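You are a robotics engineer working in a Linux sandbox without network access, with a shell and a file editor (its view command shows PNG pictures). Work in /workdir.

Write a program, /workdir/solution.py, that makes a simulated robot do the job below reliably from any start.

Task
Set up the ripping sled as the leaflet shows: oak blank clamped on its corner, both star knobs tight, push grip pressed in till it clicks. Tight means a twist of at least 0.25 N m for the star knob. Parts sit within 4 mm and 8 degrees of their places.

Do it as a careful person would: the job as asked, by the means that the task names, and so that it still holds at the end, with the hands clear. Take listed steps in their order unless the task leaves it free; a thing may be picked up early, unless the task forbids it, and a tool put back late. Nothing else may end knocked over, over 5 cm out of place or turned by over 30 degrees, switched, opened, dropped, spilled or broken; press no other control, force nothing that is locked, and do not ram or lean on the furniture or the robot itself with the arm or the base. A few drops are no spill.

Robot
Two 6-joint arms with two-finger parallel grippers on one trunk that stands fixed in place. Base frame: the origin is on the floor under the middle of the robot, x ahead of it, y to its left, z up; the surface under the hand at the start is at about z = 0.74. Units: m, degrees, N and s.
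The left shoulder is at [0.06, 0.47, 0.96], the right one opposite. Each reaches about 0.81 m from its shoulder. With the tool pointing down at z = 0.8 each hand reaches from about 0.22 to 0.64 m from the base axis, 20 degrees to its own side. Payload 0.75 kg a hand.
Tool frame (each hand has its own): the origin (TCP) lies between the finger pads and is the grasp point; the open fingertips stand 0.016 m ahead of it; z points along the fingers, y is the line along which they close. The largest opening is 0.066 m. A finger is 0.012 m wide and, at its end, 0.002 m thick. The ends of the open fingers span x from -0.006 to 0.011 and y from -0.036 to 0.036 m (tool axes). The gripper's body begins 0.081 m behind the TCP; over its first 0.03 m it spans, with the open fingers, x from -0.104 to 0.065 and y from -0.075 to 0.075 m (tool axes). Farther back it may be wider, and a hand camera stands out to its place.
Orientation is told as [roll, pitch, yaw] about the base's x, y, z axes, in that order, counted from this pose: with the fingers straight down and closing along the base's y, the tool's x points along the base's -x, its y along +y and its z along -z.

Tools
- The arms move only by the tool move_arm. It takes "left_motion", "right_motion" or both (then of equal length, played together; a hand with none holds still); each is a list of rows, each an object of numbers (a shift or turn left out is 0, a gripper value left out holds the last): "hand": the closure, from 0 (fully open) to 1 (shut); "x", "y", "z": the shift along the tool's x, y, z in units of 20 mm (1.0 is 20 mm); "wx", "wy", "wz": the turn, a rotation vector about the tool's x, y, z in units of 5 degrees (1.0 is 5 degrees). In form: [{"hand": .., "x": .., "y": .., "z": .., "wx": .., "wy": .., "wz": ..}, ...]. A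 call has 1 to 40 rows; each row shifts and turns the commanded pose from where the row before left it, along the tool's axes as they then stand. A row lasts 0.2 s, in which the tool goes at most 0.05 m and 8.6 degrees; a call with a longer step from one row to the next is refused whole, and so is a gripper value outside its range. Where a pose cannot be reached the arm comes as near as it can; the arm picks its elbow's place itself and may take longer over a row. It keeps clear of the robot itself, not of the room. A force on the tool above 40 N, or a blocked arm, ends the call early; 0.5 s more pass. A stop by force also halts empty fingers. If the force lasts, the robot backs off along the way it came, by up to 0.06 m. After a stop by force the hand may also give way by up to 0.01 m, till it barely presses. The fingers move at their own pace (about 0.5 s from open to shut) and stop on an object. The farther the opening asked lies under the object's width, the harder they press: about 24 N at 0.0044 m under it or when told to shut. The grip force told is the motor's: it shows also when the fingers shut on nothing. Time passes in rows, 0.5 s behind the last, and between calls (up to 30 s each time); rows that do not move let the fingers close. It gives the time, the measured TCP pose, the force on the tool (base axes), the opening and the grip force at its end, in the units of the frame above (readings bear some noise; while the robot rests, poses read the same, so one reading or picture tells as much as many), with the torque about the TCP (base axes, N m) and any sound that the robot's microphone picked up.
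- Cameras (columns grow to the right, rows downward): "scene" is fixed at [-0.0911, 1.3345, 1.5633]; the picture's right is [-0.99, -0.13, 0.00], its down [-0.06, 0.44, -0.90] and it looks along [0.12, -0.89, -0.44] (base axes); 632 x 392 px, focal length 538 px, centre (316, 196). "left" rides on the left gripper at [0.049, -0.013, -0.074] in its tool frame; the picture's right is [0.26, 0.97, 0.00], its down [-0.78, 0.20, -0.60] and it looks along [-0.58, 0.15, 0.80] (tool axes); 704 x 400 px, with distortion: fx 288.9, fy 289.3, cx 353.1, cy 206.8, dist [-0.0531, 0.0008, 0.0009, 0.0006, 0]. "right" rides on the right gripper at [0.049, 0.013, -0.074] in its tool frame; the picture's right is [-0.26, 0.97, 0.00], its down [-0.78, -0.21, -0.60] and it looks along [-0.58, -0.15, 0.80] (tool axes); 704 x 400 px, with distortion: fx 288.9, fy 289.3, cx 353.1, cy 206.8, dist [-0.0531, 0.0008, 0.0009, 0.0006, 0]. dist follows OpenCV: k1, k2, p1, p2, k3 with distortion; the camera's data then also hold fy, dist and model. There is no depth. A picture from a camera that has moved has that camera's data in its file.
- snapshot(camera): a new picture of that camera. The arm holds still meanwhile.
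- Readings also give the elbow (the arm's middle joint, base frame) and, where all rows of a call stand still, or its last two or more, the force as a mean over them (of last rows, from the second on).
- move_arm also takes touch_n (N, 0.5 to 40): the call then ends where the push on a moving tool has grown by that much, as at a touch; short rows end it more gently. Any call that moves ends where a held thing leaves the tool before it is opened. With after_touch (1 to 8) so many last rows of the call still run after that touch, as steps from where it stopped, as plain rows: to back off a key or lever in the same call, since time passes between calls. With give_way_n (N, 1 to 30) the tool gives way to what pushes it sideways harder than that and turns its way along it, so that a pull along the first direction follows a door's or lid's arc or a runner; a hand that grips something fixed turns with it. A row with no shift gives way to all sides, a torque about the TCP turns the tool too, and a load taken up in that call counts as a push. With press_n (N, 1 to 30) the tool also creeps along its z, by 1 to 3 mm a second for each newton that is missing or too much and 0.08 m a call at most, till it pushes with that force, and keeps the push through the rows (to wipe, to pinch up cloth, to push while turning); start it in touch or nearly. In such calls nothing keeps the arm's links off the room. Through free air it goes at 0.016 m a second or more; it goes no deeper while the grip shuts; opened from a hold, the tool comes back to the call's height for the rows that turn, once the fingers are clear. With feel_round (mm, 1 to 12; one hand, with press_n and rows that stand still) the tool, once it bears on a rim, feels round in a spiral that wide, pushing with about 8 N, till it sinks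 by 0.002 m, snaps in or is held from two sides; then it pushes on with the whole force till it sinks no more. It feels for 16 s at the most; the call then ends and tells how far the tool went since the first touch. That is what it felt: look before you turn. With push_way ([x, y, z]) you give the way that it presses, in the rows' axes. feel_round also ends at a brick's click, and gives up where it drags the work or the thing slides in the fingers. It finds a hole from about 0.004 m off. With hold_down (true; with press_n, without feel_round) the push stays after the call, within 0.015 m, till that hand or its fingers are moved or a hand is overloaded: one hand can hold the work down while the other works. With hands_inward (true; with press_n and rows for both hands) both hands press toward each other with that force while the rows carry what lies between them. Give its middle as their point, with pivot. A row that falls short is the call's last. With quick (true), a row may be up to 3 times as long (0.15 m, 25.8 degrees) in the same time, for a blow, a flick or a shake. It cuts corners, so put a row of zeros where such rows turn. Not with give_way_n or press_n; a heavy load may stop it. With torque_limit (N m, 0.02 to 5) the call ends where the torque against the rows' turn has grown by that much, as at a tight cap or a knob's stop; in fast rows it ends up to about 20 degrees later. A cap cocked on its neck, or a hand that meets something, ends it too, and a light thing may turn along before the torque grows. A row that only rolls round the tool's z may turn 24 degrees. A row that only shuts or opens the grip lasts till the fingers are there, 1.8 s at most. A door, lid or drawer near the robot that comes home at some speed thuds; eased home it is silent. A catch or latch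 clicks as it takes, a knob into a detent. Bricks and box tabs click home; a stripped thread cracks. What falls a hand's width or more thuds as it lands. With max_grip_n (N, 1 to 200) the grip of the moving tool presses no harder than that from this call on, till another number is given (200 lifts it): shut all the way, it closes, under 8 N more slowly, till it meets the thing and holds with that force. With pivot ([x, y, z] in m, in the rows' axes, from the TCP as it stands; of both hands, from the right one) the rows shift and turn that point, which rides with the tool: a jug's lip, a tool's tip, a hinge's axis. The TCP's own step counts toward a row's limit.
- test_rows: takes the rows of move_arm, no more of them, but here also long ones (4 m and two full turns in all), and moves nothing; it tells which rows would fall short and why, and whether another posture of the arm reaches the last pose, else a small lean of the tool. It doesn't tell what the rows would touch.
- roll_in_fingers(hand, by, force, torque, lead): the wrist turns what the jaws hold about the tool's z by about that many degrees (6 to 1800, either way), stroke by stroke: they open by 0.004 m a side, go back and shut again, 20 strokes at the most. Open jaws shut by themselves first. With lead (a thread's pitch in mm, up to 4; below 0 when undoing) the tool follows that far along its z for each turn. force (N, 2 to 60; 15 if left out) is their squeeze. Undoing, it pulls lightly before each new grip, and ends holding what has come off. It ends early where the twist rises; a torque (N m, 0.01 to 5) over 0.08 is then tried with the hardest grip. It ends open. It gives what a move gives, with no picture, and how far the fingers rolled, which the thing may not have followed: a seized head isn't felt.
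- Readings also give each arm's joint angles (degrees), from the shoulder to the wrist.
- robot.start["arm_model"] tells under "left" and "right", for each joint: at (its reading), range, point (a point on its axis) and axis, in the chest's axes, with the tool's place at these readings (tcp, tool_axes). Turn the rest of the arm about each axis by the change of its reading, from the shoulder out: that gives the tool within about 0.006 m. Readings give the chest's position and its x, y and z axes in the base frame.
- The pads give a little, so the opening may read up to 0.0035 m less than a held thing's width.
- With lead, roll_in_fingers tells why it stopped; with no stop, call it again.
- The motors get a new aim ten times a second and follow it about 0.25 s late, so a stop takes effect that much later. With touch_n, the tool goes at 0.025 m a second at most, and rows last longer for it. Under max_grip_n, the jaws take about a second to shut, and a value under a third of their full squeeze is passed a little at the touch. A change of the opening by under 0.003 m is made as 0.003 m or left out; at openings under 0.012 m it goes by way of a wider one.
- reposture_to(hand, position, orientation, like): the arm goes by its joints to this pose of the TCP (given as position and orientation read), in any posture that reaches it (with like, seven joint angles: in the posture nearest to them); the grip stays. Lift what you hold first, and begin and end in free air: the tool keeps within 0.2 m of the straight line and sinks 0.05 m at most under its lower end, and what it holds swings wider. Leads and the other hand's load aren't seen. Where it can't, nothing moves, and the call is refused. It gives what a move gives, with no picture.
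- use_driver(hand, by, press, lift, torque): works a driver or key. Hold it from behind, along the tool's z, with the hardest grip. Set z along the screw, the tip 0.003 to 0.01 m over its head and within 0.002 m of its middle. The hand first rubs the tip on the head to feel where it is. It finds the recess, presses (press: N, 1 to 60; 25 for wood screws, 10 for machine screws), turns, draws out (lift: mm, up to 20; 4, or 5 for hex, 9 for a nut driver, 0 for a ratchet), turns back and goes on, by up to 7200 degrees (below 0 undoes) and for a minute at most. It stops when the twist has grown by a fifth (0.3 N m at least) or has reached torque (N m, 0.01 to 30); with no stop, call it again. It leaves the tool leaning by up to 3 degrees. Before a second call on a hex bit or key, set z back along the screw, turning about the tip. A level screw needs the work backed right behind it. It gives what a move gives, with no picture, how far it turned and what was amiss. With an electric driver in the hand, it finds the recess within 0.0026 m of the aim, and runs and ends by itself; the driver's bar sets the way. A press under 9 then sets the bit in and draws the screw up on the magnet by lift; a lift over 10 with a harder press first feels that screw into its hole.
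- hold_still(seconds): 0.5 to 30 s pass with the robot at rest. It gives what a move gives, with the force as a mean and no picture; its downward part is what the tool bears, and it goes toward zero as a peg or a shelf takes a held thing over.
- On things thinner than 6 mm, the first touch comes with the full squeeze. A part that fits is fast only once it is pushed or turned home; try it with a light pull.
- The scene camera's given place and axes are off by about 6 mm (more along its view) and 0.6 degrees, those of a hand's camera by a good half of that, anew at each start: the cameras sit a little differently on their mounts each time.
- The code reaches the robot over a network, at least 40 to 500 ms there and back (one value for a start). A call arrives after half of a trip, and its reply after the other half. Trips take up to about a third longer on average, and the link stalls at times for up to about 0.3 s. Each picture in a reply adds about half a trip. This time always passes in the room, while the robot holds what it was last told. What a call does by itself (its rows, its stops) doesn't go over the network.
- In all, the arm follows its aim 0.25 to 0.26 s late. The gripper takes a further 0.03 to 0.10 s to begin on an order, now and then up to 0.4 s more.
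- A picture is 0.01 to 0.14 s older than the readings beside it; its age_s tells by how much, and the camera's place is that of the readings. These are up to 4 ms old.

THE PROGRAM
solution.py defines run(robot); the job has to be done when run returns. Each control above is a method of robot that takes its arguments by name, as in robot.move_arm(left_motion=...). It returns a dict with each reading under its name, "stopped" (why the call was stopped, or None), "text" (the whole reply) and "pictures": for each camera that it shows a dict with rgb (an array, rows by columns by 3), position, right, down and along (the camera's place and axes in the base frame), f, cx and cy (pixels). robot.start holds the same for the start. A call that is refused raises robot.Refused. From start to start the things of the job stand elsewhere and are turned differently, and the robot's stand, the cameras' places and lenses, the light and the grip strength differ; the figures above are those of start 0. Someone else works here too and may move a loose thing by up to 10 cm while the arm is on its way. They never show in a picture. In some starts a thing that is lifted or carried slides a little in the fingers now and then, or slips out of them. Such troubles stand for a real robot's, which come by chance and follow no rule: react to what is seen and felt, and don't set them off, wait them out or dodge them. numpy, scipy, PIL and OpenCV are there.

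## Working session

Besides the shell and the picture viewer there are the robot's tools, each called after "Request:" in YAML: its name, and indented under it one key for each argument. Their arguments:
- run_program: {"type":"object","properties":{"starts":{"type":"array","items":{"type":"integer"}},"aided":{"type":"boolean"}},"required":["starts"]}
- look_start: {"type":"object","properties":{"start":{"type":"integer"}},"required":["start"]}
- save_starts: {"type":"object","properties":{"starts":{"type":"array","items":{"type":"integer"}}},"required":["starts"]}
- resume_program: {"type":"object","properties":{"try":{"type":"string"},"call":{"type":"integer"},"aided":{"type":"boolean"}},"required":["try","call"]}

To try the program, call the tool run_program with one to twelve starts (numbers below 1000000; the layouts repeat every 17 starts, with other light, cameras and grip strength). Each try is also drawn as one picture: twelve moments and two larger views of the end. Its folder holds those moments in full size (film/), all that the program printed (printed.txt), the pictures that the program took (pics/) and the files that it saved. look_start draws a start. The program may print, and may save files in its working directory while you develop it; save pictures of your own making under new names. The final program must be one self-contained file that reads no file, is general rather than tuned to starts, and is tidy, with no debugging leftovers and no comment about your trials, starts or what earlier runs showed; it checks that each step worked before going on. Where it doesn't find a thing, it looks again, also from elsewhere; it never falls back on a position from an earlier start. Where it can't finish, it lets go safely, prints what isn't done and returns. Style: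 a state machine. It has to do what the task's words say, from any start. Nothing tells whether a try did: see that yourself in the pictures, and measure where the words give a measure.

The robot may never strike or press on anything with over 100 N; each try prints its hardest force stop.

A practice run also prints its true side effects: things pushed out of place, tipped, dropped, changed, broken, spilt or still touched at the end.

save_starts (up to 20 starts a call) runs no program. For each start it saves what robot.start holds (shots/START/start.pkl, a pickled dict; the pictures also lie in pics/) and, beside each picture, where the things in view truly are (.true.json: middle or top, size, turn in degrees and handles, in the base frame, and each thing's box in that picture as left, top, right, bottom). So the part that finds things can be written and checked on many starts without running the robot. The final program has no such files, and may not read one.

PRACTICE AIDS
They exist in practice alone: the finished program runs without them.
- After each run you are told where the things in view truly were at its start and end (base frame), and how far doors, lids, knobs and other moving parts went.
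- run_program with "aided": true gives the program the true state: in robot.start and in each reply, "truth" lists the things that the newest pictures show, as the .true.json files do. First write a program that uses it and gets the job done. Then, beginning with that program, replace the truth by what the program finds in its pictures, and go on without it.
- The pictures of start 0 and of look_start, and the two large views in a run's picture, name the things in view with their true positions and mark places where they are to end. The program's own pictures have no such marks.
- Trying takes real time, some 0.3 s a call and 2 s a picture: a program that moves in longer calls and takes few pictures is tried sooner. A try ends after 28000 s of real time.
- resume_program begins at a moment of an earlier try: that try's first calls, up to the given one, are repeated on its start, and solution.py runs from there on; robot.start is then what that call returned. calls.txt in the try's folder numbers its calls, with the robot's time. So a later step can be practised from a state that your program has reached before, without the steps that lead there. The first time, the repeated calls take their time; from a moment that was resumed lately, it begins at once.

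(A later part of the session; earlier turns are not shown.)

Request:
run_program:
  starts: [189,190,191,192,193,194]

```text
start 189: the program ran to its end; ended at 1424 s after 873 calls; force stops 0; side effects: none; picture: runs/048_start189/film.png
truly, at the start (base frame, m): vee block middle [0.552, -0.109, 0.755], turned -2.0 degrees; end stop middle [0.286, 0.077, 0.766], turned -140.0 degrees; heel post middle [0.431, -0.476, 0.777], turned 90.0 degrees; clamp bar middle [0.618, 0.088, 0.748], turned -117.0 degrees; vee block middle [0.291, -0.006, 0.755], turned 143.0 degrees; end stop middle [0.336, 0.156, 0.766], turned 13.0 degrees; heel post middle [0.626, -0.367, 0.777], turned 177.0 degrees; clamp bar middle [0.296, 0.252, 0.748], turned 97.0 degrees; washer middle [0.328, -0.41, 0.753], turned -90.0 degrees; short oak blank middle [0.29, -0.179, 0.755], turned -89.0 degrees; star knob middle [0.54, -0.326, 0.751], turned -52.0 degrees; star knob middle [0.587, -0.23, 0.751], turned 0.0 degrees; push grip middle [0.409, -0.33, 0.755], turned -173.0 degrees; ripping sled middle [0.442, -0.125, 0.79], turned -90.0 degrees; rubber ring middle [0.488, 0.282, 0.744], turned -90.0 degrees; rubber ring middle [0.552, 0.282, 0.744], turned -90.0 degrees
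truly, at the end (base frame, m): vee block middle [0.406, -0.058, 0.768], turned 90.0 degrees; end stop middle [0.406, -0.256, 0.773], turned 90.0 degrees; heel post middle [0.481, -0.057, 0.785], turned 180.0 degrees; clamp bar middle [0.443, -0.198, 0.818], turned -88.0 degrees; washer middle [0.447, -0.058, 0.827], turned 112.0 degrees; vee block middle [0.406, -0.198, 0.768], turned 90.0 degrees; end stop middle [0.405, 0.001, 0.773], turned 90.0 degrees; heel post middle [0.482, -0.197, 0.785], turned -62.0 degrees; clamp bar middle [0.443, -0.058, 0.818], turned -89.0 degrees; washer middle [0.448, -0.198, 0.827], turned 126.0 degrees; short oak blank middle [0.406, -0.128, 0.79], turned 90.0 degrees; star knob middle [0.448, -0.197, 0.84], turned -101.0 degrees; star knob middle [0.447, -0.057, 0.84], turned -37.0 degrees; push grip middle [0.476, -0.127, 0.787], turned 176.0 degrees; rubber ring middle [0.488, 0.418, 0.744], turned -90.0 degrees; rubber ring middle [0.488, 0.35, 0.744], turned -90.0 degrees
The sled is set up.

start 190: the program ran to its end; ended at 1865 s after 1182 calls; force stops 0; side effects: none; picture: runs/048_start190/film.png
truly, at the start (base frame, m): vee block middle [0.507, 0.344, 0.755], turned 71.0 degrees; end stop middle [0.383, 0.112, 0.766], turned -74.0 degrees; heel post middle [0.474, -0.408, 0.777], turned 2.0 degrees; clamp bar middle [0.531, 0.258, 0.748], turned -52.0 degrees; washer middle [0.382, -0.362, 0.753], turned -85.0 degrees; vee block middle [0.471, 0.131, 0.755], turned -92.0 degrees; end stop middle [0.417, 0.19, 0.766], turned 136.0 degrees; heel post middle [0.356, -0.137, 0.777], turned 100.0 degrees; clamp bar middle [0.656, 0.204, 0.748], turned -57.0 degrees; washer middle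 [0.434, -0.362, 0.753], turned -95.0 degrees; short oak blank middle [0.416, -0.169, 0.755], turned -84.0 degrees; star knob middle [0.571, -0.287, 0.751], turned -95.0 degrees; star knob middle [0.498, -0.303, 0.751], turned 48.0 degrees; push grip middle [0.713, -0.284, 0.755], turned -21.0 degrees; ripping sled middle [0.542, -0.075, 0.79], turned -90.0 degrees
truly, at the end (base frame, m): vee block middle [0.511, -0.006, 0.768], turned -89.0 degrees; end stop middle [0.513, -0.205, 0.773], turned -89.0 degrees; heel post middle [0.586, -0.005, 0.785], turned -73.0 degrees; clamp bar middle [0.548, -0.005, 0.818], turned -89.0 degrees; washer middle [0.555, -0.146, 0.827], turned 114.0 degrees; vee block middle [0.513, -0.147, 0.768], turned 91.0 degrees; end stop middle [0.509, 0.053, 0.773], turned -89.0 degrees; heel post middle [0.588, -0.145, 0.785], turned 27.0 degrees; clamp bar middle [0.55, -0.146, 0.818], turned -89.0 degrees; short oak blank middle [0.512, -0.076, 0.79], turned 91.0 degrees; star knob middle [0.554, -0.145, 0.84], turned -22.0 degrees; star knob middle [0.552, -0.006, 0.847], turned -93.0 degrees; push grip middle [0.581, -0.075, 0.787], turned -133.0 degrees; rubber ring middle [0.588, 0.468, 0.744], turned -90.0 degrees; rubber ring middle [0.588, 0.4, 0.744], turned -90.0 degrees; rubber ring middle [0.588, 0.332, 0.744], turned -90.0 degrees
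Not done: star knob (the wrist would swing round)

start 191: the program ran to its end; ended at 1915 s after 1132 calls; force stops 0; side effects: none; picture: runs/048_start191/film.png
truly, at the start (base frame, m): vee block middle [0.32, 0.198, 0.755], turned -120.0 degrees; end stop middle [0.707, 0.245, 0.766], turned 21.0 degrees; heel post middle [0.637, -0.006, 0.777], turned 116.0 degrees; clamp bar middle [0.412, 0.313, 0.748], turned 14.0 degrees; washer middle [0.319, -0.261, 0.753], turned -84.0 degrees; vee block middle [0.511, 0.252, 0.755], turned 51.0 degrees; end stop middle [0.327, 0.335, 0.766], turned 13.0 degrees; heel post middle [0.516, -0.174, 0.777], turned 18.0 degrees; clamp bar middle [0.629, 0.363, 0.748], turned -97.0 degrees; washer middle [0.377, -0.258, 0.753], turned -88.0 degrees; short oak blank middle [0.31, 0.004, 0.755], turned 82.0 degrees; star knob middle [0.605, -0.172, 0.751], turned -137.0 degrees; star knob middle [0.625, 0.077, 0.751], turned -82.0 degrees; push grip middle [0.389, -0.188, 0.755], turned -110.0 degrees; ripping sled middle [0.492, 0.025, 0.79], turned -90.0 degrees; rubber ring middle [0.538, 0.432, 0.744], turned -90.0 degrees
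truly, at the end (base frame, m): vee block middle [0.453, -0.042, 0.768], turned 91.0 degrees; end stop middle [0.454, -0.101, 0.773], turned 91.0 degrees; heel post middle [0.527, 0.099, 0.785], turned 162.0 degrees; clamp bar middle [0.49, -0.042, 0.818], turned -88.0 degrees; washer middle [0.493, 0.098, 0.827], turned 158.0 degrees; vee block middle [0.451, 0.097, 0.768], turned 91.0 degrees; end stop middle [0.45, 0.157, 0.773], turned 91.0 degrees; heel post middle [0.528, -0.041, 0.785], turned -117.0 degrees; clamp bar middle [0.489, 0.097, 0.818], turned -89.0 degrees; short oak blank middle [0.452, 0.027, 0.79], turned -89.0 degrees; star knob middle [0.495, -0.042, 0.84], turned -112.0 degrees; star knob middle [0.493, 0.098, 0.84], turned -123.0 degrees; push grip middle [0.522, 0.029, 0.787], turned -173.0 degrees; rubber ring middle [0.538, 0.432, 0.744], turned -90.0 degrees; rubber ring middle [0.538, 0.5, 0.744], turned -90.0 degrees; rubber ring middle [0.538, 0.568, 0.744], turned -90.0 degrees
The sled is set up.

start 192: the program ran to its end; ended at 5814 s after 2872 calls; force stops 9, the hardest at 46 N; side effects: none; picture: runs/048_start192/film.png
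truly, at the start (base frame, m): vee block middle [0.42, 0.288, 0.755], turned -92.0 degrees; end stop middle [0.63, 0.143, 0.766], turned 128.0 degrees; heel post middle [0.643, -0.132, 0.777], turned -36.0 degrees; clamp bar middle [0.535, 0.123, 0.748], turned 67.0 degrees; washer middle [0.322, -0.36, 0.753], turned -90.0 degrees; vee block middle [0.319, 0.221, 0.755], turned -49.0 degrees; end stop middle [0.414, 0.217, 0.766], turned -13.0 degrees; heel post middle [0.394, -0.277, 0.777], turned 38.0 degrees; clamp bar middle [0.632, 0.224, 0.748], turned -93.0 degrees; washer middle [0.37, -0.358, 0.753], turned -94.0 degrees; short oak blank middle [0.318, -0.071, 0.755], turned -96.0 degrees; star knob middle [0.322, -0.29, 0.751], turned 118.0 degrees; star knob middle [0.573, -0.28, 0.751], turned 8.0 degrees; push grip middle [0.631, 0.004, 0.755], turned 16.0 degrees; ripping sled middle [0.492, -0.075, 0.79], turned -90.0 degrees; rubber ring middle [0.538, 0.332, 0.744], turned -90.0 degrees
truly, at the end (base frame, m): end stop middle [0.433, -0.205, 0.773], turned -97.0 degrees; heel post middle [0.531, -0.016, 0.785], turned -106.0 degrees; clamp bar middle [0.487, -0.148, 0.837], turned 106.0 degrees; washer middle [0.48, -0.166, 0.762], turned -39.0 degrees; heel post middle [0.516, -0.155, 0.785], turned -63.0 degrees; clamp bar middle [0.493, -0.012, 0.818], turned -97.0 degrees; washer middle [0.506, -0.109, 0.762], turned 45.0 degrees; short oak blank middle [0.448, -0.076, 0.79], turned -97.0 degrees; star knob middle [0.322, -0.29, 0.751], turned 118.0 degrees; star knob middle [0.573, -0.28, 0.751], turned 8.0 degrees; push grip middle [0.517, -0.085, 0.787], turned 149.0 degrees
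Not done: clamp bar, washer, washer, star knob, star knob (the clamp bar doesn't go in)

start 193: the program ran to its end; ended at 2137 s after 1256 calls; force stops 0; side effects: none; picture: runs/048_start193/film.png
truly, at the start (base frame, m): vee block middle [0.378, 0.324, 0.755], turned -131.0 degrees; end stop middle [0.394, 0.247, 0.766], turned 39.0 degrees; heel post middle [0.351, -0.091, 0.777], turned 126.0 degrees; clamp bar middle [0.499, 0.379, 0.748], turned 43.0 degrees; washer middle [0.329, -0.159, 0.753], turned -88.0 degrees; vee block middle [0.399, 0.474, 0.755], turned 52.0 degrees; end stop middle [0.691, 0.221, 0.766], turned -140.0 degrees; heel post middle [0.625, -0.156, 0.777], turned 156.0 degrees; clamp bar middle [0.606, 0.103, 0.748], turned -14.0 degrees; washer middle [0.374, -0.16, 0.753], turned -90.0 degrees; short oak blank middle [0.334, 0.091, 0.755], turned 111.0 degrees; star knob middle [0.418, -0.077, 0.751], turned -86.0 degrees; star knob middle [0.619, -0.078, 0.751], turned 4.0 degrees; push grip middle [0.463, -0.205, 0.76], turned -44.0 degrees; ripping sled middle [0.492, 0.125, 0.79], turned -90.0 degrees; rubber ring middle [0.538, 0.532, 0.744], turned -90.0 degrees
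truly, at the end (base frame, m): end stop middle [0.46, 0.241, 0.773], turned 93.0 degrees; heel post middle [0.539, 0.185, 0.785], turned 50.0 degrees; clamp bar middle [0.501, 0.184, 0.818], turned -87.0 degrees; vee block middle [0.463, 0.181, 0.768], turned -87.0 degrees; heel post middle [0.547, 0.046, 0.785], turned -78.0 degrees; clamp bar middle [0.508, 0.043, 0.818], turned -87.0 degrees; washer middle [0.505, 0.183, 0.827], turned -41.0 degrees; short oak blank middle [0.467, 0.111, 0.79], turned 93.0 degrees; star knob middle [0.505, 0.184, 0.84], turned -179.0 degrees; star knob middle [0.512, 0.044, 0.84], turned -66.0 degrees; push grip middle [0.537, 0.115, 0.787], turned 156.0 degrees; rubber ring middle [0.538, 0.532, 0.744], turned -90.0 degrees; rubber ring middle [0.602, 0.532, 0.744], turned -90.0 degrees
The sled is set up.

start 194: the program ran to its end; ended at 2138 s after 1135 calls; force stops 0; side effects: none; picture: runs/048_start194/film.png
truly, at the start (base frame, m): vee block middle [0.563, 0.169, 0.755], turned 105.0 degrees; end stop middle [0.489, 0.151, 0.766], turned 89.0 degrees; heel post middle [0.68, -0.137, 0.777], turned 50.0 degrees; clamp bar middle [0.632, 0.201, 0.748], turned 11.0 degrees; washer middle [0.322, -0.31, 0.753], turned -90.0 degrees; vee block middle [0.365, 0.269, 0.755], turned 70.0 degrees; end stop middle [0.427, 0.177, 0.766], turned -26.0 degrees; heel post middle [0.623, -0.026, 0.777], turned 104.0 degrees; clamp bar middle [0.539, 0.277, 0.748], turned 128.0 degrees; washer middle [0.374, -0.308, 0.753], turned -93.0 degrees; short oak blank middle [0.332, 0.059, 0.755], turned -73.0 degrees; star knob middle [0.595, -0.245, 0.751], turned -164.0 degrees; star knob middle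 [0.357, -0.23, 0.751], turned -121.0 degrees; push grip middle [0.661, -0.333, 0.755], turned -36.0 degrees; ripping sled middle [0.492, -0.025, 0.79], turned -90.0 degrees; rubber ring middle [0.538, 0.382, 0.744], turned -90.0 degrees
truly, at the end (base frame, m): vee block middle [0.457, -0.092, 0.768], turned 92.0 degrees; end stop middle [0.45, 0.108, 0.773], turned 92.0 degrees; heel post middle [0.533, -0.089, 0.785], turned 36.0 degrees; clamp bar middle [0.495, -0.091, 0.818], turned -88.0 degrees; vee block middle [0.453, 0.048, 0.768], turned -88.0 degrees; end stop middle [0.459, -0.15, 0.773], turned -88.0 degrees; heel post middle [0.528, 0.052, 0.785], turned 62.0 degrees; clamp bar middle [0.49, 0.05, 0.818], turned -88.0 degrees; washer middle [0.494, 0.05, 0.827], turned 128.0 degrees; short oak blank middle [0.455, -0.021, 0.79], turned -88.0 degrees; star knob middle [0.499, -0.09, 0.84], turned -131.0 degrees; star knob middle [0.494, 0.05, 0.84], turned 93.0 degrees; push grip middle [0.525, -0.019, 0.787], turned -170.0 degrees; rubber ring middle [0.538, 0.45, 0.744], turned -90.0 degrees; rubber ring middle [0.538, 0.518, 0.744], turned -90.0 degrees; rubber ring middle [0.538, 0.382, 0.744], turned -90.0 degrees
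The sled is set up.
```

View /workdir/runs/048_start190/film.png

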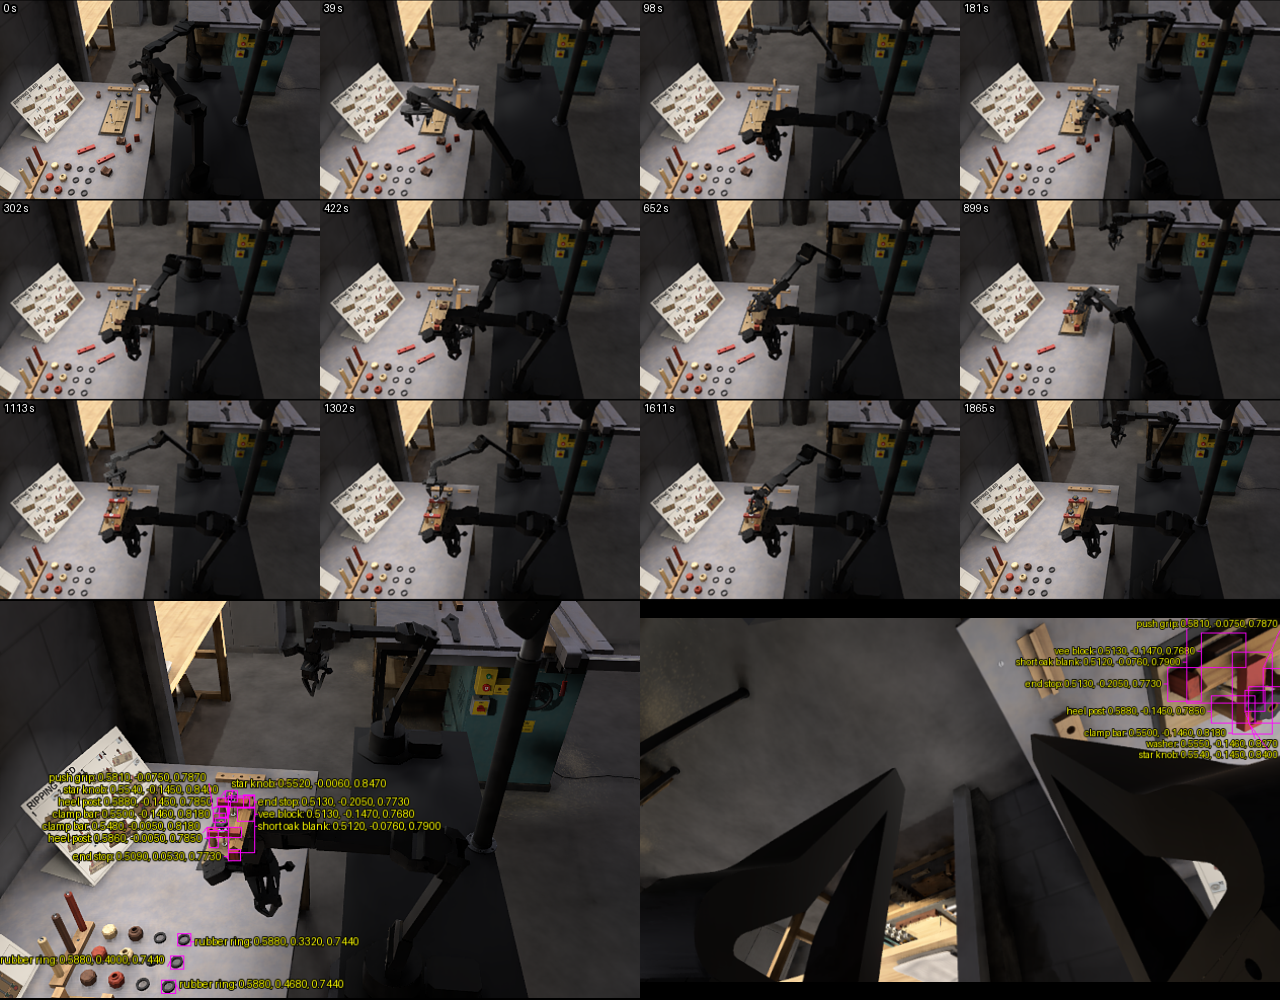

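View /workdir/runs/048_start192/film.png

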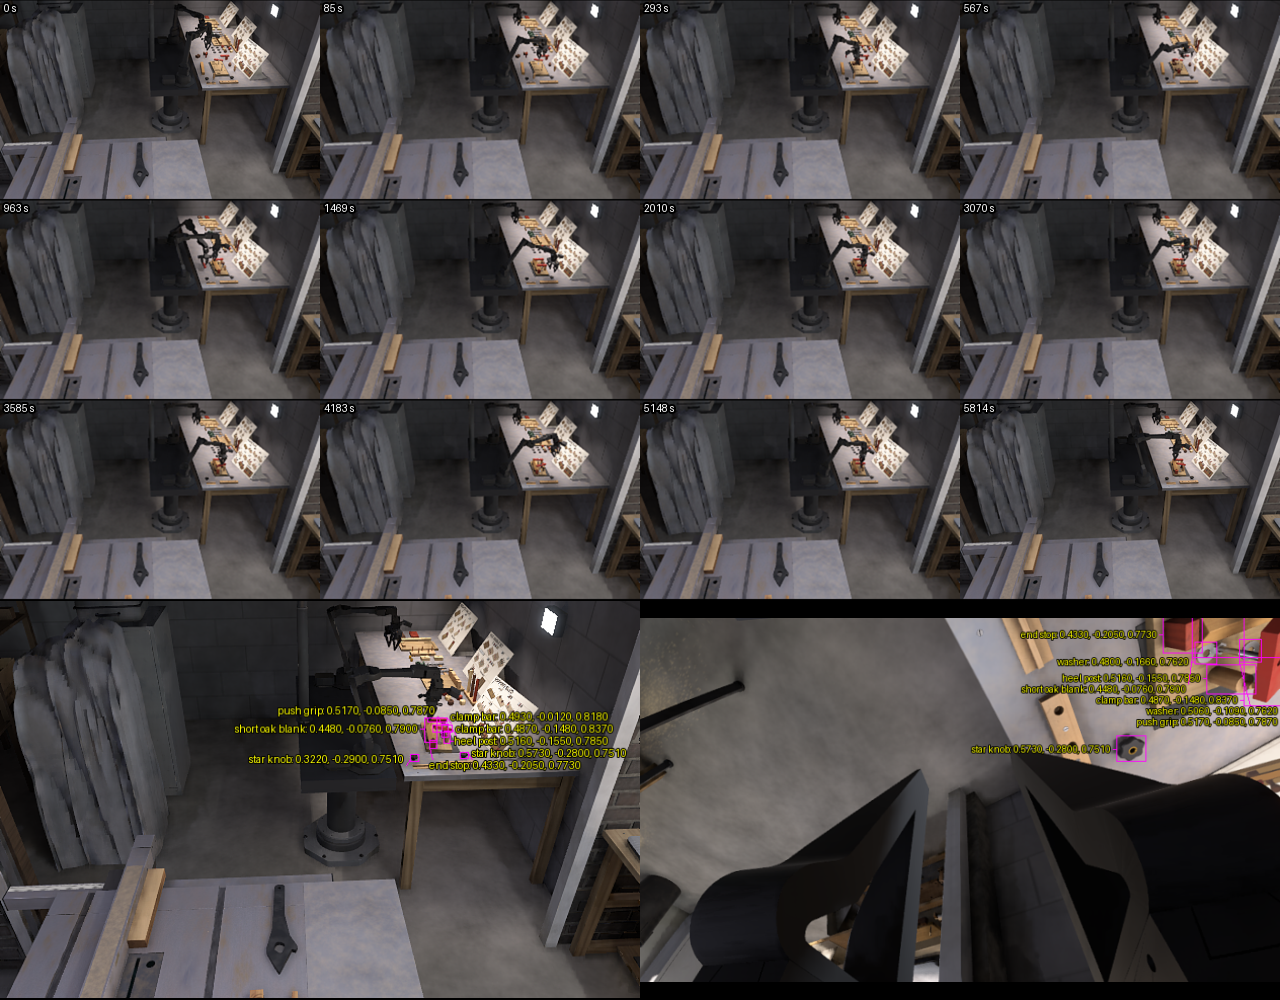

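```bash
cd /workdir; grep -n "swing round" -B25 -A22 src/f_arm.py; tail -30 runs/048_start190/calls.txt | cut -c1-220; cat pm.py; cat mkres.py
```

```text
186-
187-    def slack(self):
188-        """How far each joint's aim is ahead of it, apart from its sag."""
189-        return self.aim - self.q + self.sag(self.q)
190-
191-    def take_up(self, slack, step):
192-        """The slack at which the joints follow this step at once."""
193-        way = np.sign(step)
194-        return slack + way * np.maximum(0.8 * FRICTION - way * slack, 0) * np.minimum(np.abs(step) / (0.2 * DEG), 1)
195-
196-    def load(self, force, point, q):
197-        """The lag that lets each joint bear its share of a push straight down at a point of the tool."""
198-        return self.jacobian(point, q)[:, 2] * -force / STIFFNESS
199-
200-    def move(self, *corners, pace=0.035):
201-        """Goes through these joint readings, allowing for sag and friction."""
202-        aims = [q - self.sag(q) + self.take_up(0, q - last) for last, q in zip((self.q,) + corners, corners)]
203-        self.play(self.route(aims, pace))
204-
205-    def follow(self, poses, pace, force=0, **options):
206-        """Goes through poses that lie close together, each joint taking up its friction as it sets off."""
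207-        q, aims, most = self.q, [], FRICTION + 0.4 * DEG
208-        slack = np.clip(self.slack() - self.load(force, PAD, q), -most, most)
209-        for goal in self.joints(np.array(poses))[0]:
210-            if np.abs(goal - q).max() > 0.6:
211:                raise Trouble("the wrist would swing round")
212-            slack = self.take_up(slack, goal - q)
213-            aims += [end - self.sag(end) + slack + self.load(force, PAD, end) for end in (q, goal)]
214-            q = goal
215-        return self.play(self.route(aims, pace), **options)
216-
217-    def glide(self, goal, pace=0.012, **options):
218-        """Goes to a pose in a straight line."""
219-        start = self.pose()
220-        way = gap(start, goal)
221-        count = int(max(norm(way[:3]) / 0.015, norm(way[3:]) / 0.1)) + 1
222-        return self.follow([start @ nudge(way * (k + 1) / count) for k in range(count)], pace, **options)
223-
224-    def step(self, change):
225-        """Moves the joints by a little; those that aren't to move keep their slack."""
226-        slack = self.take_up(np.clip(self.slack(), -2.5 * FRICTION, 2.5 * FRICTION), change)
227-        self.play(self.route([self.q - self.sag(self.q) + slack + change], 0.02))
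228-
229-    def settle(self, goal, point, across, height, tries=7, short=0.0):
230-        """Edges a point of the tool toward where it is at the goal, to within so much.
231-
232-        With short, it stays so far above the goal, on the line along which the shoulder alone would lower it.
233-        """
1153 1822.6 s move_arm
1154 1824.1 s move_arm
1155 1824.2 s snapshot
1156 1825.3 s move_arm
1157 1826.3 s move_arm
1158 1827.3 s move_arm
1159 1828.2 s move_arm
1160 1829.6 s move_arm
1161 1831.2 s move_arm
1162 1832.0 s reposture_to
1163 1833.4 s move_arm
1164 1834.2 s reposture_to
1165 1836.4 s move_arm
1166 1838.3 s move_arm
1167 1839.2 s reposture_to
1168 1841.2 s move_arm
1169 1841.3 s snapshot
1170 1843.7 s move_arm
1171 1844.9 s move_arm
1172 1846.7 s move_arm
1173 1846.8 s snapshot
1174 1848.0 s move_arm
1175 1849.0 s move_arm
1176 1850.0 s move_arm
1177 1851.0 s move_arm
1178 1852.4 s move_arm
1179 1854.2 s move_arm
1180 1856.4 s move_arm
1181 1858.7 s move_arm
1182 1865.1 s move_arm
"""pm.py RUN n,n,... [cols] [scale]: montage of a run's own pictures"""
import sys,glob,cv2,numpy as np
run=sys.argv[1]; cols=int(sys.argv[3]) if len(sys.argv)>3 else 3; sc=float(sys.argv[4]) if len(sys.argv)>4 else 0.75
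files=sorted(glob.glob(f'runs/{run}/pics/*.png'),key=lambda f:int(f.split('/')[-1].split('_')[0]))
num=lambda f:int(f.split('/')[-1].split('_')[0])
ims=[]
for t in sys.argv[2].split(','):
    if t.startswith('-'): fs=[files[int(t)]]
    elif ':' in t:
        a,b=map(int,t.split(':')); fs=[f for f in files if a<=num(f)<=b]
    else: fs=[f for f in files if num(f)==int(t)]
    for f in fs:
        im=cv2.imread(f); im=cv2.resize(im,(int(704*sc),int(400*sc)),interpolation=cv2.INTER_AREA)
        im=np.uint8(255*(im/255.)**0.7)
        cv2.putText(im,f.split('/')[-1][:-4],(5,18),0,.6,(0,0,255),2); ims.append(im)
while len(ims)%cols: ims.append(np.zeros_like(ims[0]))
cv2.imwrite('v/a.png',np.vstack([np.hstack(ims[i:i+cols]) for i in range(0,len(ims),cols)]))
"""mkres.py RUN:call[:state] ... [-- extra code] -> x8.py, builds solution.py"""
import sys,pickle,os,re,subprocess
os.makedirs('v/ck',exist_ok=True); names=[]; args=sys.argv[1:]; extra=''
if '--' in args: extra=args[-1]; args=args[:args.index('--')]
for a in args:
    run,call,*state=a.split(':'); call=int(call); name=f'{run}_{call}'; names.append(name)
    log=pickle.load(open(f'runs/{run}/log.pkl','rb')); st,data=log['keeps'][call]
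    line=[l for l in log['text'] if re.match(rf'\[{call}\] [A-Z_]+ t \d+',l)][-1]
    pickle.dump(dict(clutter=log['clutter'],bare=log['bare'],call=call,state=state[0] if state else st,data=data,clock=float(line.split()[-1])),open(f'v/ck/{name}.pkl','wb')); print(name,st,line)
open('x8.py','w').write(f'RESUME = {names}  #dev\n{extra}\n')
subprocess.run(['python','build.py','z','x8.py'])
```

```bash
cd /workdir && ls runs/048_start190 runs/048_start192; ls runs/048_start190/pics | grep png | tail -40 | tr '\n' ' '; echo; sed -n 1010,1182p runs/048_start190/calls.txt | awk '{printf "%s:%s:%s ", $1,$2,substr($4,1,4)}'; echo; cat runs/048_start192/printed.txt; grep -n "def stroke" -A40 src/i_plan.py; grep -n "def approach" -A28 src/*.py
```

```text
runs/048_start190:
calls.txt
film
film.png
pics
printed.txt
solution.py

runs/048_start192:
calls.txt
film
film.png
pics
printed.txt
solution.py
641_right.png 657_right.png 663_right.png 666_right.png 669_right.png 675_right.png 677_right.png 685_right.png 692_right.png 695_right.png 698_right.png 704_right.png 706_right.png 720_right.png 726_right.png 730_right.png 733_right.png 739_right.png 741_right.png 763_right.png 767_right.png 776_right.png 786_right.png 795_right.png 805_right.png 815_right.png 825_right.png 834_right.png 843_right.png 854_right.png 863_right.png 875_right.png 888_right.png 900_right.png 910_right.png 922_right.png 934_right.png 956_right.png 968_right.png 989_right.png 
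1010:1639.4:move 1011:1640.4:move 1012:1641.7:move 1013:1643.5:move 1014:1644.3:repo 1015:1645.7:move 1016:1646.5:repo 1017:1648.6:move 1018:1650.5:move 1019:1651.5:repo 1020:1653.5:move 1021:1653.5:snap 1022:1656.0:move 1023:1657.2:move 1024:1659.0:move 1025:1659.0:snap 1026:1660.5:move 1027:1661.9:move 1028:1662.7:repo 1029:1664.1:move 1030:1664.9:repo 1031:1667.0:move 1032:1668.9:move 1033:1669.8:repo 1034:1671.8:move 1035:1671.9:snap 1036:1674.3:move 1037:1675.5:move 1038:1677.3:move 1039:1677.3:snap 1040:1678.4:move 1041:1679.4:move 1042:1680.6:move 1043:1681.6:move 1044:1683.0:move 1045:1684.7:move 1046:1685.5:repo 1047:1686.9:move 1048:1687.7:repo 1049:1689.8:move 1050:1691.7:move 1051:1692.6:repo 1052:1694.6:move 1053:1694.7:snap 1054:1697.2:move 1055:1698.3:move 1056:1699.9:move 1057:1700.0:snap 1058:1701.1:move 1059:1702.1:move 1060:1703.4:move 1061:1705.0:move 1062:1705.8:repo 1063:1707.0:move 1064:1707.8:repo 1065:1709.9:move 1066:1711.8:move 1067:1712.7:repo 1068:1714.7:move 1069:1714.8:snap 1070:1717.3:move 1071:1718.5:move 1072:1720.0:move 1073:1720.1:snap 1074:1721.6:move 1075:1723.0:move 1076:1723.8:repo 1077:1725.1:move 1078:1725.9:repo 1079:1728.0:move 1080:1730.0:move 1081:1730.9:repo 1082:1732.9:move 1083:1733.0:snap 1084:1735.4:move 1085:1736.6:move 1086:1738.2:move 1087:1738.3:snap 1088:1739.4:move 1089:1740.5:move 1090:1741.5:move 1091:1742.9:move 1092:1744.5:move 1093:1745.3:repo 1094:1746.6:move 1095:1747.4:repo 1096:1749.6:move 1097:1750.7:repo 1098:1753.1:move 1099:1753.2:snap 1100:1755.6:move 1101:1756.8:move 1102:1758.4:move 1103:1758.5:snap 1104:1759.6:move 1105:1760.5:move 1106:1761.5:move 1107:1762.5:move 1108:1763.9:move 1109:1765.6:move 1110:1766.4:repo 1111:1767.8:move 1112:1768.6:repo 1113:1770.7:move 1114:1772.6:move 1115:1773.6:repo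 1116:1775.8:move 1117:1775.8:snap 1118:1778.3:move 1119:1779.5:move 1120:1781.1:move 1121:1781.1:snap 1122:1782.2:move 1123:1783.2:move 1124:1784.6:move 1125:1786.1:move 1126:1786.9:repo 1127:1788.3:move 1128:1789.1:repo 1129:1791.2:move 1130:1793.1:move 1131:1794.1:repo 1132:1796.1:move 1133:1796.1:snap 1134:1798.8:move 1135:1800.0:move 1136:1801.6:move 1137:1801.6:snap 1138:1802.7:move 1139:1803.7:move 1140:1805.0:move 1141:1805.9:move 1142:1807.3:move 1143:1808.9:move 1144:1809.7:repo 1145:1811.1:move 1146:1811.8:repo 1147:1814.0:move 1148:1815.9:move 1149:1816.8:repo 1150:1818.8:move 1151:1818.9:snap 1152:1821.4:move 1153:1822.6:move 1154:1824.1:move 1155:1824.2:snap 1156:1825.3:move 1157:1826.3:move 1158:1827.3:move 1159:1828.2:move 1160:1829.6:move 1161:1831.2:move 1162:1832.0:repo 1163:1833.4:move 1164:1834.2:repo 1165:1836.4:move 1166:1838.3:move 1167:1839.2:repo 1168:1841.2:move 1169:1841.3:snap 1170:1843.7:move 1171:1844.9:move 1172:1846.7:move 1173:1846.8:snap 1174:1848.0:move 1175:1849.0:move 1176:1850.0:move 1177:1851.0:move 1178:1852.4:move 1179:1854.2:move 1180:1856.4:move 1181:1858.7:move 1182:1865.1:move 
Not done: clamp bar, washer, washer, star knob, star knob (the clamp bar doesn't go in)
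289:    def stroke(self, seat):
290-        """The hold with which to start the best clockwise stroke round a knob in its seat, and the stroke's angle."""
291-        pose, turns = self.sled @ seat.pose, np.array([frame(rot_z(-a)) for a in circle(36)])
292-        strokes = []
293-        for arm in self.arms:
294-            for grasp, width, _ in grasps(self.kind):
295-                costs = strain(Hold(arm, self.kind, grasp, width, 0), self.space, pose @ turns @ grasp, 0.02)
296-                for count in (4, 6, 9, 12, 15, 18, 24):
297-                    worst = throughout(costs, count) + 40 / count
298-                    strokes.append((Hold(arm, self.kind, turns[worst.argmin()] @ grasp, width, worst.min()), count * 10 * DEG))
299-        return min(strokes, key=lambda stroke: stroke[0].cost)
300-
301-
302-class Foreman:
303-    """Settles which part is moved next, and where to."""
304-
305-    def __init__(self, rig, steps):
306-        self.rig, self.steps = rig, steps
307-        self.shunned, self.prospects, self.stops = [], {}, collections.Counter()
308-
309-    def seats(self, kind):
310-        return next(step for step in self.steps if step[0].kind is kind)
311-
312-    def loose(self, kind):
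313-        seated = [seat.thing for step in self.steps for seat in step]
314-        return [thing for thing in self.rig.things if thing.kind is kind and thing not in seated]
315-
316-    def astray(self, thing):
317-        """Whether a loose part lies on the sled."""
318-        return (np.abs(apply(inv(self.rig.sled.pose), thing.middle)[:2]) < mm(65, 150)).all()
319-
320-    def planner(self, thing, gone=(), ghosts=()):
321-        """A planner for a thing, as if some things were gone and some seats were filled."""
322-        sled = self.rig.sled.pose
323-        space = self.rig.chart([thing, *gone], [(seat.kind.shape, sled @ seat.pose) for seat in ghosts])
324-        return Planner(self.rig.arms, space, sled, thing, 2 * self.stops[thing.kind])
325-
326-    def before(self, step):
327-        return [seat for earlier in self.steps[:self.steps.index(step)] for seat in earlier if not seat.thing]
328-
329-    def next_move(self, seats):
src/k_hands.py:18:    def approach(self, thing, hold, tool, sights=None):
src/k_hands.py-19-        """Brings the open fingers to just short of a part, by a last look if there are earlier ones."""
src/k_hands.py-20-        arm, around = hold.arm, self.chart([thing])
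src/k_hands.py-21-        whole, self.space = self.space, around
src/k_hands.py-22-        width, out = self.opening(hold, tool, (12 if hold.shallow else 24) * MM), hold.way_out(tool)
src/k_hands.py-23-        above = max((apply(thing.pose, thing.kind.cloud) - apply(tool, PAD)) @ UP) if out[2] == 1 else 0.02
src/k_hands.py-24-        self.space = whole
src/k_hands.py-25-        self.travel(arm, arm.joints(shift(*out * (above + 0.022)) @ tool)[0], width)
src/k_hands.py-26-        arm.glide(shift(*out * 0.018) @ tool)
src/k_hands.py-27-        self.space = around
src/k_hands.py-28-        if sights:
src/k_hands.py-29-            self.locate(thing, [self.look(arm)] + sights)
src/k_hands.py-30-            tool = thing.pose @ hold.grasp
src/k_hands.py-31-        arm.glide(shift(*out * (4 if hold.shallow else 1) * MM) @ tool, 0.006)
src/k_hands.py-32-        return tool
src/k_hands.py-33-
src/k_hands.py-34-    def take(self, thing, hold, insist):
src/k_hands.py-35-        """Takes a thing up; tells False, with nothing touched, if the hold doesn't suit the way it turns out to lie."""
src/k_hands.py-36-        arm, planned = hold.arm, thing.pose @ hold.grasp
src/k_hands.py-37-        self.use(arm)
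src/k_hands.py-38-        sights = self.view(arm, thing, planned[:3, :3])
src/k_hands.py-39-        self.locate(thing, sights)
src/k_hands.py-40-        tool = thing.pose @ hold.grasp
src/k_hands.py-41-        before, now = strain(hold, self.chart([thing]), np.array([planned, tool]), Planner.LIFT)
src/k_hands.py-42-        if now > before + 2 and not insist:
src/k_hands.py-43-            return False
src/k_hands.py-44-        tool = self.approach(thing, hold, tool, sights)
src/k_hands.py-45-        arm.settle(tool, PAD, MM, 1.3 * MM, short=3 * MM * hold.shallow)
src/k_hands.py-46-        if hold.shallow:
```

```bash
cd /workdir && sed -n 1,226p src/k_hands.py
```

```text
from j_rig import *


# ---------------------------------------------------------------- handling

TIGHT = 0.25


class Hands(Rig):
    """The motions that the job is made of."""

    def opening(self, hold, tool, most):
        """The widest opening, up to so much over the part's width, at which the hand can come and go."""
        poses = np.array([shift(*hold.way_out(tool) * way) @ tool for way in mm(0, 10, 22, 35)])
        widths = np.minimum(hold.width + np.arange(most, SLACK - MM, -4 * MM), OPEN)
        return max(widths, key=lambda width: min(self.space.gripper(poses, width).min(), 4 * MM))

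    def approach(self, thing, hold, tool, sights=None):
        """Brings the open fingers to just short of a part, by a last look if there are earlier ones."""
        arm, around = hold.arm, self.chart([thing])
        whole, self.space = self.space, around
        width, out = self.opening(hold, tool, (12 if hold.shallow else 24) * MM), hold.way_out(tool)
        above = max((apply(thing.pose, thing.kind.cloud) - apply(tool, PAD)) @ UP) if out[2] == 1 else 0.02
        self.space = whole
        self.travel(arm, arm.joints(shift(*out * (above + 0.022)) @ tool)[0], width)
        arm.glide(shift(*out * 0.018) @ tool)
        self.space = around
        if sights:
            self.locate(thing, [self.look(arm)] + sights)
            tool = thing.pose @ hold.grasp
        arm.glide(shift(*out * (4 if hold.shallow else 1) * MM) @ tool, 0.006)
        return tool

    def take(self, thing, hold, insist):
        """Takes a thing up; tells False, with nothing touched, if the hold doesn't suit the way it turns out to lie."""
        arm, planned = hold.arm, thing.pose @ hold.grasp
        self.use(arm)
        sights = self.view(arm, thing, planned[:3, :3])
        self.locate(thing, sights)
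        tool = thing.pose @ hold.grasp
        before, now = strain(hold, self.chart([thing]), np.array([planned, tool]), Planner.LIFT)
        if now > before + 2 and not insist:
            return False
        tool = self.approach(thing, hold, tool, sights)
        arm.settle(tool, PAD, MM, 1.3 * MM, short=3 * MM * hold.shallow)
        if hold.shallow:
            arm.drop(arm.pose()[2, 3] - tool[2, 3] + 2 * MM)
            arm.bear(2, PAD)
        self.grasp(thing, hold)
        thing.place(self.in_fingers(thing, hold), arm)
        hold.width = hold.least
        self.lift(thing, hold, Planner.LIFT)
        return True

    def lift(self, thing, hold, height):
        """Lifts what the fingers hold; lets go again if that is too heavy to be the part."""
        arm, tool = hold.arm, hold.arm.pose()
        arm.glide(shift(z=height) @ tool)
        self.check_grip(thing, hold)
        if arm.slack()[1] < -2.25 * DEG:
            arm.glide(tool)
            thing.place(thing.pose)
            self.withdraw(hold)
            raise Lost(thing)

    def grasp(self, thing, hold):
        arm = hold.arm
        arm.grip(0)
        say("   grip", arm.width / MM, "of", hold.least / MM, "tool moved", gap(thing.pose @ hold.grasp, arm.pose()) / U6)  #dev
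        if not hold.least - 4.5 * MM < arm.width < hold.width + 4 * MM:
            self.withdraw(hold)
            raise Trouble(f"the fingers missed the {thing.kind.name}")

    def in_fingers(self, thing, hold):
        """A thing's pose once the fingers have squared it up between them."""
        pad = hold.arm.pose() @ shift(*PAD)
        off = gap(pad, thing.pose @ hold.grasp @ shift(*PAD)) * [1, 0, 1, 0, 1, 0]
        return pad @ nudge(off) @ inv(hold.shut @ shift(*PAD))

    def check_grip(self, thing, hold):
        if hold.arm.width < max(hold.width - 12 * MM, 4 * MM):
            raise Lost(thing)

    def release(self, hold):
        hold.arm.sync()
        hold.arm.grip(self.opening(hold, hold.arm.pose(), 12 * MM))

    def withdraw(self, hold):
        """Opens the fingers and takes them off the part."""
        self.release(hold)
        tool = hold.arm.pose()
        hold.arm.glide(shift(*hold.way_out(tool) * 0.035) @ tool, 0.01)
        self.remap()

    def hover(self, thing, hold, pose):
        """Brings a held part high over a pose, and looks how it sits in the fingers."""
        arm = hold.arm
        q, spare = arm.joints(np.array([shift(z=z) @ pose @ inv(thing.local) for z in mm(55, 40, 20)]))
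        self.travel(arm, q[np.argmax(np.r_[spare[:-1] > 6 * MM, True])])
        self.check_grip(thing, hold)
        sight = self.look(arm)
        self.behold(thing, sight)
        return sight

    def lower(self, thing, goal, floor):
        """Lowers a held part, steering it gently, till it is so high over its goal or bears on something; gives its height."""
        arm, aim = thing.carrier, apply(goal, thing.kind.middle)
        while thing.middle[2] > aim[2] + floor:
            before, askew = thing.middle, rotvec(goal[:3, :3] @ thing.pose[:3, :3].T)
            aside = unit((aim - before)[:2]) * np.clip(norm((aim - before)[:2]) - 0.7 * MM, 0, 1.2 * MM)
            turn = frame(rot(unit(askew) * np.clip(norm(askew) - 0.7 * DEG, 0, DEG)))
            down = min(4 * MM, before[2] - aim[2] - floor + 2 * MM)
            arm.follow([shift(*before + [*aside, -down]) @ turn @ shift(*-before) @ arm.pose()], 0.003)
            if thing.middle[2] > before[2] - MM:
                arm.bear(4, thing.local[:3, 3])
            say("      lower", (thing.middle - aim) / MM, gap(goal, thing.pose)[3:] / DEG, arm.slack() / DEG)  #dev
            if thing.middle[2] > before[2] - MM:
                break
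        return thing.middle[2] - aim[2]

    def set_down(self, thing, hold, target):
        """Puts a held thing on the table."""
        arm = hold.arm
        arm.glide(shift(z=6 * MM) @ target @ inv(thing.local), 0.008)
        arm.settle(shift(z=4 * MM) @ target @ inv(thing.local), PAD, 2 * MM, 3 * MM, 3)
        height = self.lower(thing, target, -3 * MM)
        say("   set down", gap(target, thing.pose) / U6)  #dev
        if height > 5 * MM:
            raise Trouble("the spot on the table isn't free")
        thing.place(shift(*(thing.middle - apply(target, thing.kind.middle))[:2]) @ target)
        self.withdraw(hold)

    def enter(self, thing, hold, seat, seated, aside):
        """Lines a held part up over its seat, which is given in the sled's frame, and starts it in; gives that in the room."""
        arm, goal, over = hold.arm, self.sled.pose @ seated, shift(*aside, seat.depth + 7 * MM)
        for _ in range(3):
            arm.glide(over @ goal @ inv(thing.local), 0.008)
            self.check_grip(thing, hold)
            goal = self.observe(thing, seated)
            if norm(gap(over @ goal, thing.pose) / [1, 1, 2, 12, 12, 12]) < 6 * MM:
                break
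        self.dip(thing, shift(*aside, seat.depth) @ goal)
        return shift(*aside) @ goal

    def dip(self, thing, mouth):
        """Brings a held part to just over the mouth of its seat, and dips it in."""
        arm = thing.carrier
        arm.settle(mouth @ inv(thing.local), thing.local[:3, 3], 0.4 * MM, 1.5 * MM, 9, 3 * MM)
        arm.drop(thing.pose[2, 3] - mouth[2, 3] + 1.5 * MM)
        say("   entered", (thing.pose - mouth)[:3, 3] / MM)  #dev

    def insert(self, thing, hold, seat, seated, aside):
        """Puts a held part into its seat; tells whether it went far enough in to be let go."""
        arm, enough = hold.arm, min(seat.depth - 3.5 * MM, 6.5 * MM)
        goal = self.enter(thing, hold, seat, seated, aside)
        height = self.lower(thing, goal, seat.ease - MM)
        for _ in range(2):
            if height > seat.depth - 2.5 * MM and norm((thing.pose - goal)[:2, 3]) > 0.9 * MM:
                say("   REDIP")  #dev
                self.dip(thing, shift(z=height + MM) @ goal)
                height = self.lower(thing, goal, seat.ease - MM)
        if height > enough and thing.kind not in (WASHER, BLANK):
            arm.feel(8, 3)
            self.gauge.loosen(3 * MM, DEG)
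            say("   felt", (thing.middle - apply(goal, thing.kind.middle)) / MM)  #dev
            self.lower(thing, shift(*(thing.pose - goal)[:2, 3]) @ goal, seat.ease - MM)
        self.check_grip(thing, hold)
        goal = self.observe(thing, seated)
        off = thing.middle - apply(goal, thing.kind.middle)
        if thing.kind is WASHER and norm(off[:2]) < min(1.3 + 0.1 * seat.misses, 2) * MM:
            # The fingertips reach lower than the washer, and come to rest on the bar first.
            resting_height = hold.overhang(inv(thing.local)) + (2 + 0.3 * seat.misses) * MM
            enough = np.clip(resting_height, enough, seat.depth - 0.7 * MM)
        inside = off[2] < enough and norm(gap(goal, thing.pose)[3:5]) < 14 * DEG
        say("   IN" if inside else "   NOT IN", off / MM, gap(goal, thing.pose)[3:] / DEG, "enough", enough / MM)  #dev
        if thing.kind is BLANK and inside:
            arm.settle(goal @ inv(thing.local), thing.local[:3, 3], 1.2 * MM, 2 * MM, 4)
        self.park(self.other(arm))
        return inside

    def start_thread(self, thing, hold, seat, seated, aside):
        """Sets a held knob on its stud and turns it with a light push; tells whether the thread has caught it."""
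        arm, point = hold.arm, apply(thing.local, mm(0, 0, 18))
        goal = self.enter(thing, hold, seat, seated, aside)
        self.lower(thing, goal, seat.depth)
        arm.bear(3, point)
        say("   bears", (thing.pose - goal)[:3, 3] / MM)  #dev
        seat.turned = self.orbit(arm, point, 60 * DEG, 0.01, 3)
        say("   threaded", (thing.pose - goal)[:3, 3] / MM)  #dev
        if arm.is_held(point):
            return True
        self.orbit(arm, point, -seat.turned - 8 * DEG, 0.01)
        return False

    def push_home(self, thing, seat):
        """Presses on the top of a seated part with the shut fingertips till it clicks; tells whether it did."""
        self.remap(thing)
        top, pushes = apply(self.sled.pose @ seat.pose, [0, 0, thing.kind.cloud[:, 2].max()]), []
        tips = mm((-1.3, 0, 16), (8.4, 0, 16))
        for arm, yaw, tilt in itertools.product(self.arms, circle(12), np.arange(-48, 49, 6) * DEG):
            turn = rot_z(heading(top - arm.shoulder) + yaw) @ rot_y(tilt) @ DOWN
            point = tips[(tips @ turn[2]).argmin()] if tilt else tips.mean(0)
            hold = Hold(arm, thing.kind, inv(thing.pose) @ frame(turn, top - turn @ point), 0.0, 0)
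            hold.cost = strain(hold, self.space, thing.pose @ hold.grasp, 0.04) + 2 * abs(math.sin(yaw))
            pushes.append((hold, point))
        hold, point = min(pushes, key=lambda push: push[0].cost)
        if hold.cost == np.inf:
            raise Trouble(f"no hand can press on the {thing.kind.name}")
        arm = hold.arm
        self.use(arm)
        self.locate(thing, self.view(arm, thing, (thing.pose @ hold.grasp)[:3, :3]))
        tool = thing.pose @ hold.grasp
        self.travel(arm, arm.joints(shift(z=0.025) @ tool)[0], 0.0)
        arm.glide(shift(z=4 * MM) @ tool, 0.006)
        arm.settle(shift(z=3 * MM) @ tool, point, 0.8 * MM, 2 * MM)
        arm.glide(shift(z=-MM) @ tool, 0.003)
        self.link.clicked = False
        for force in (4, 8, 13, 18, 24, 30, 34):
            arm.bear(force, point)
            off = apply(arm.pose(), point) - apply(tool, point)
            say("   push", force, off / MM, np.array(arm.readings["wrist_force"]))  #dev
            if self.link.clicked or norm(off[:2]) > 7 * MM:
                break
        arm.sync()
        arm.glide(shift(z=0.03) @ arm.pose())
        self.gauge.loosen(2 * MM, DEG)
```

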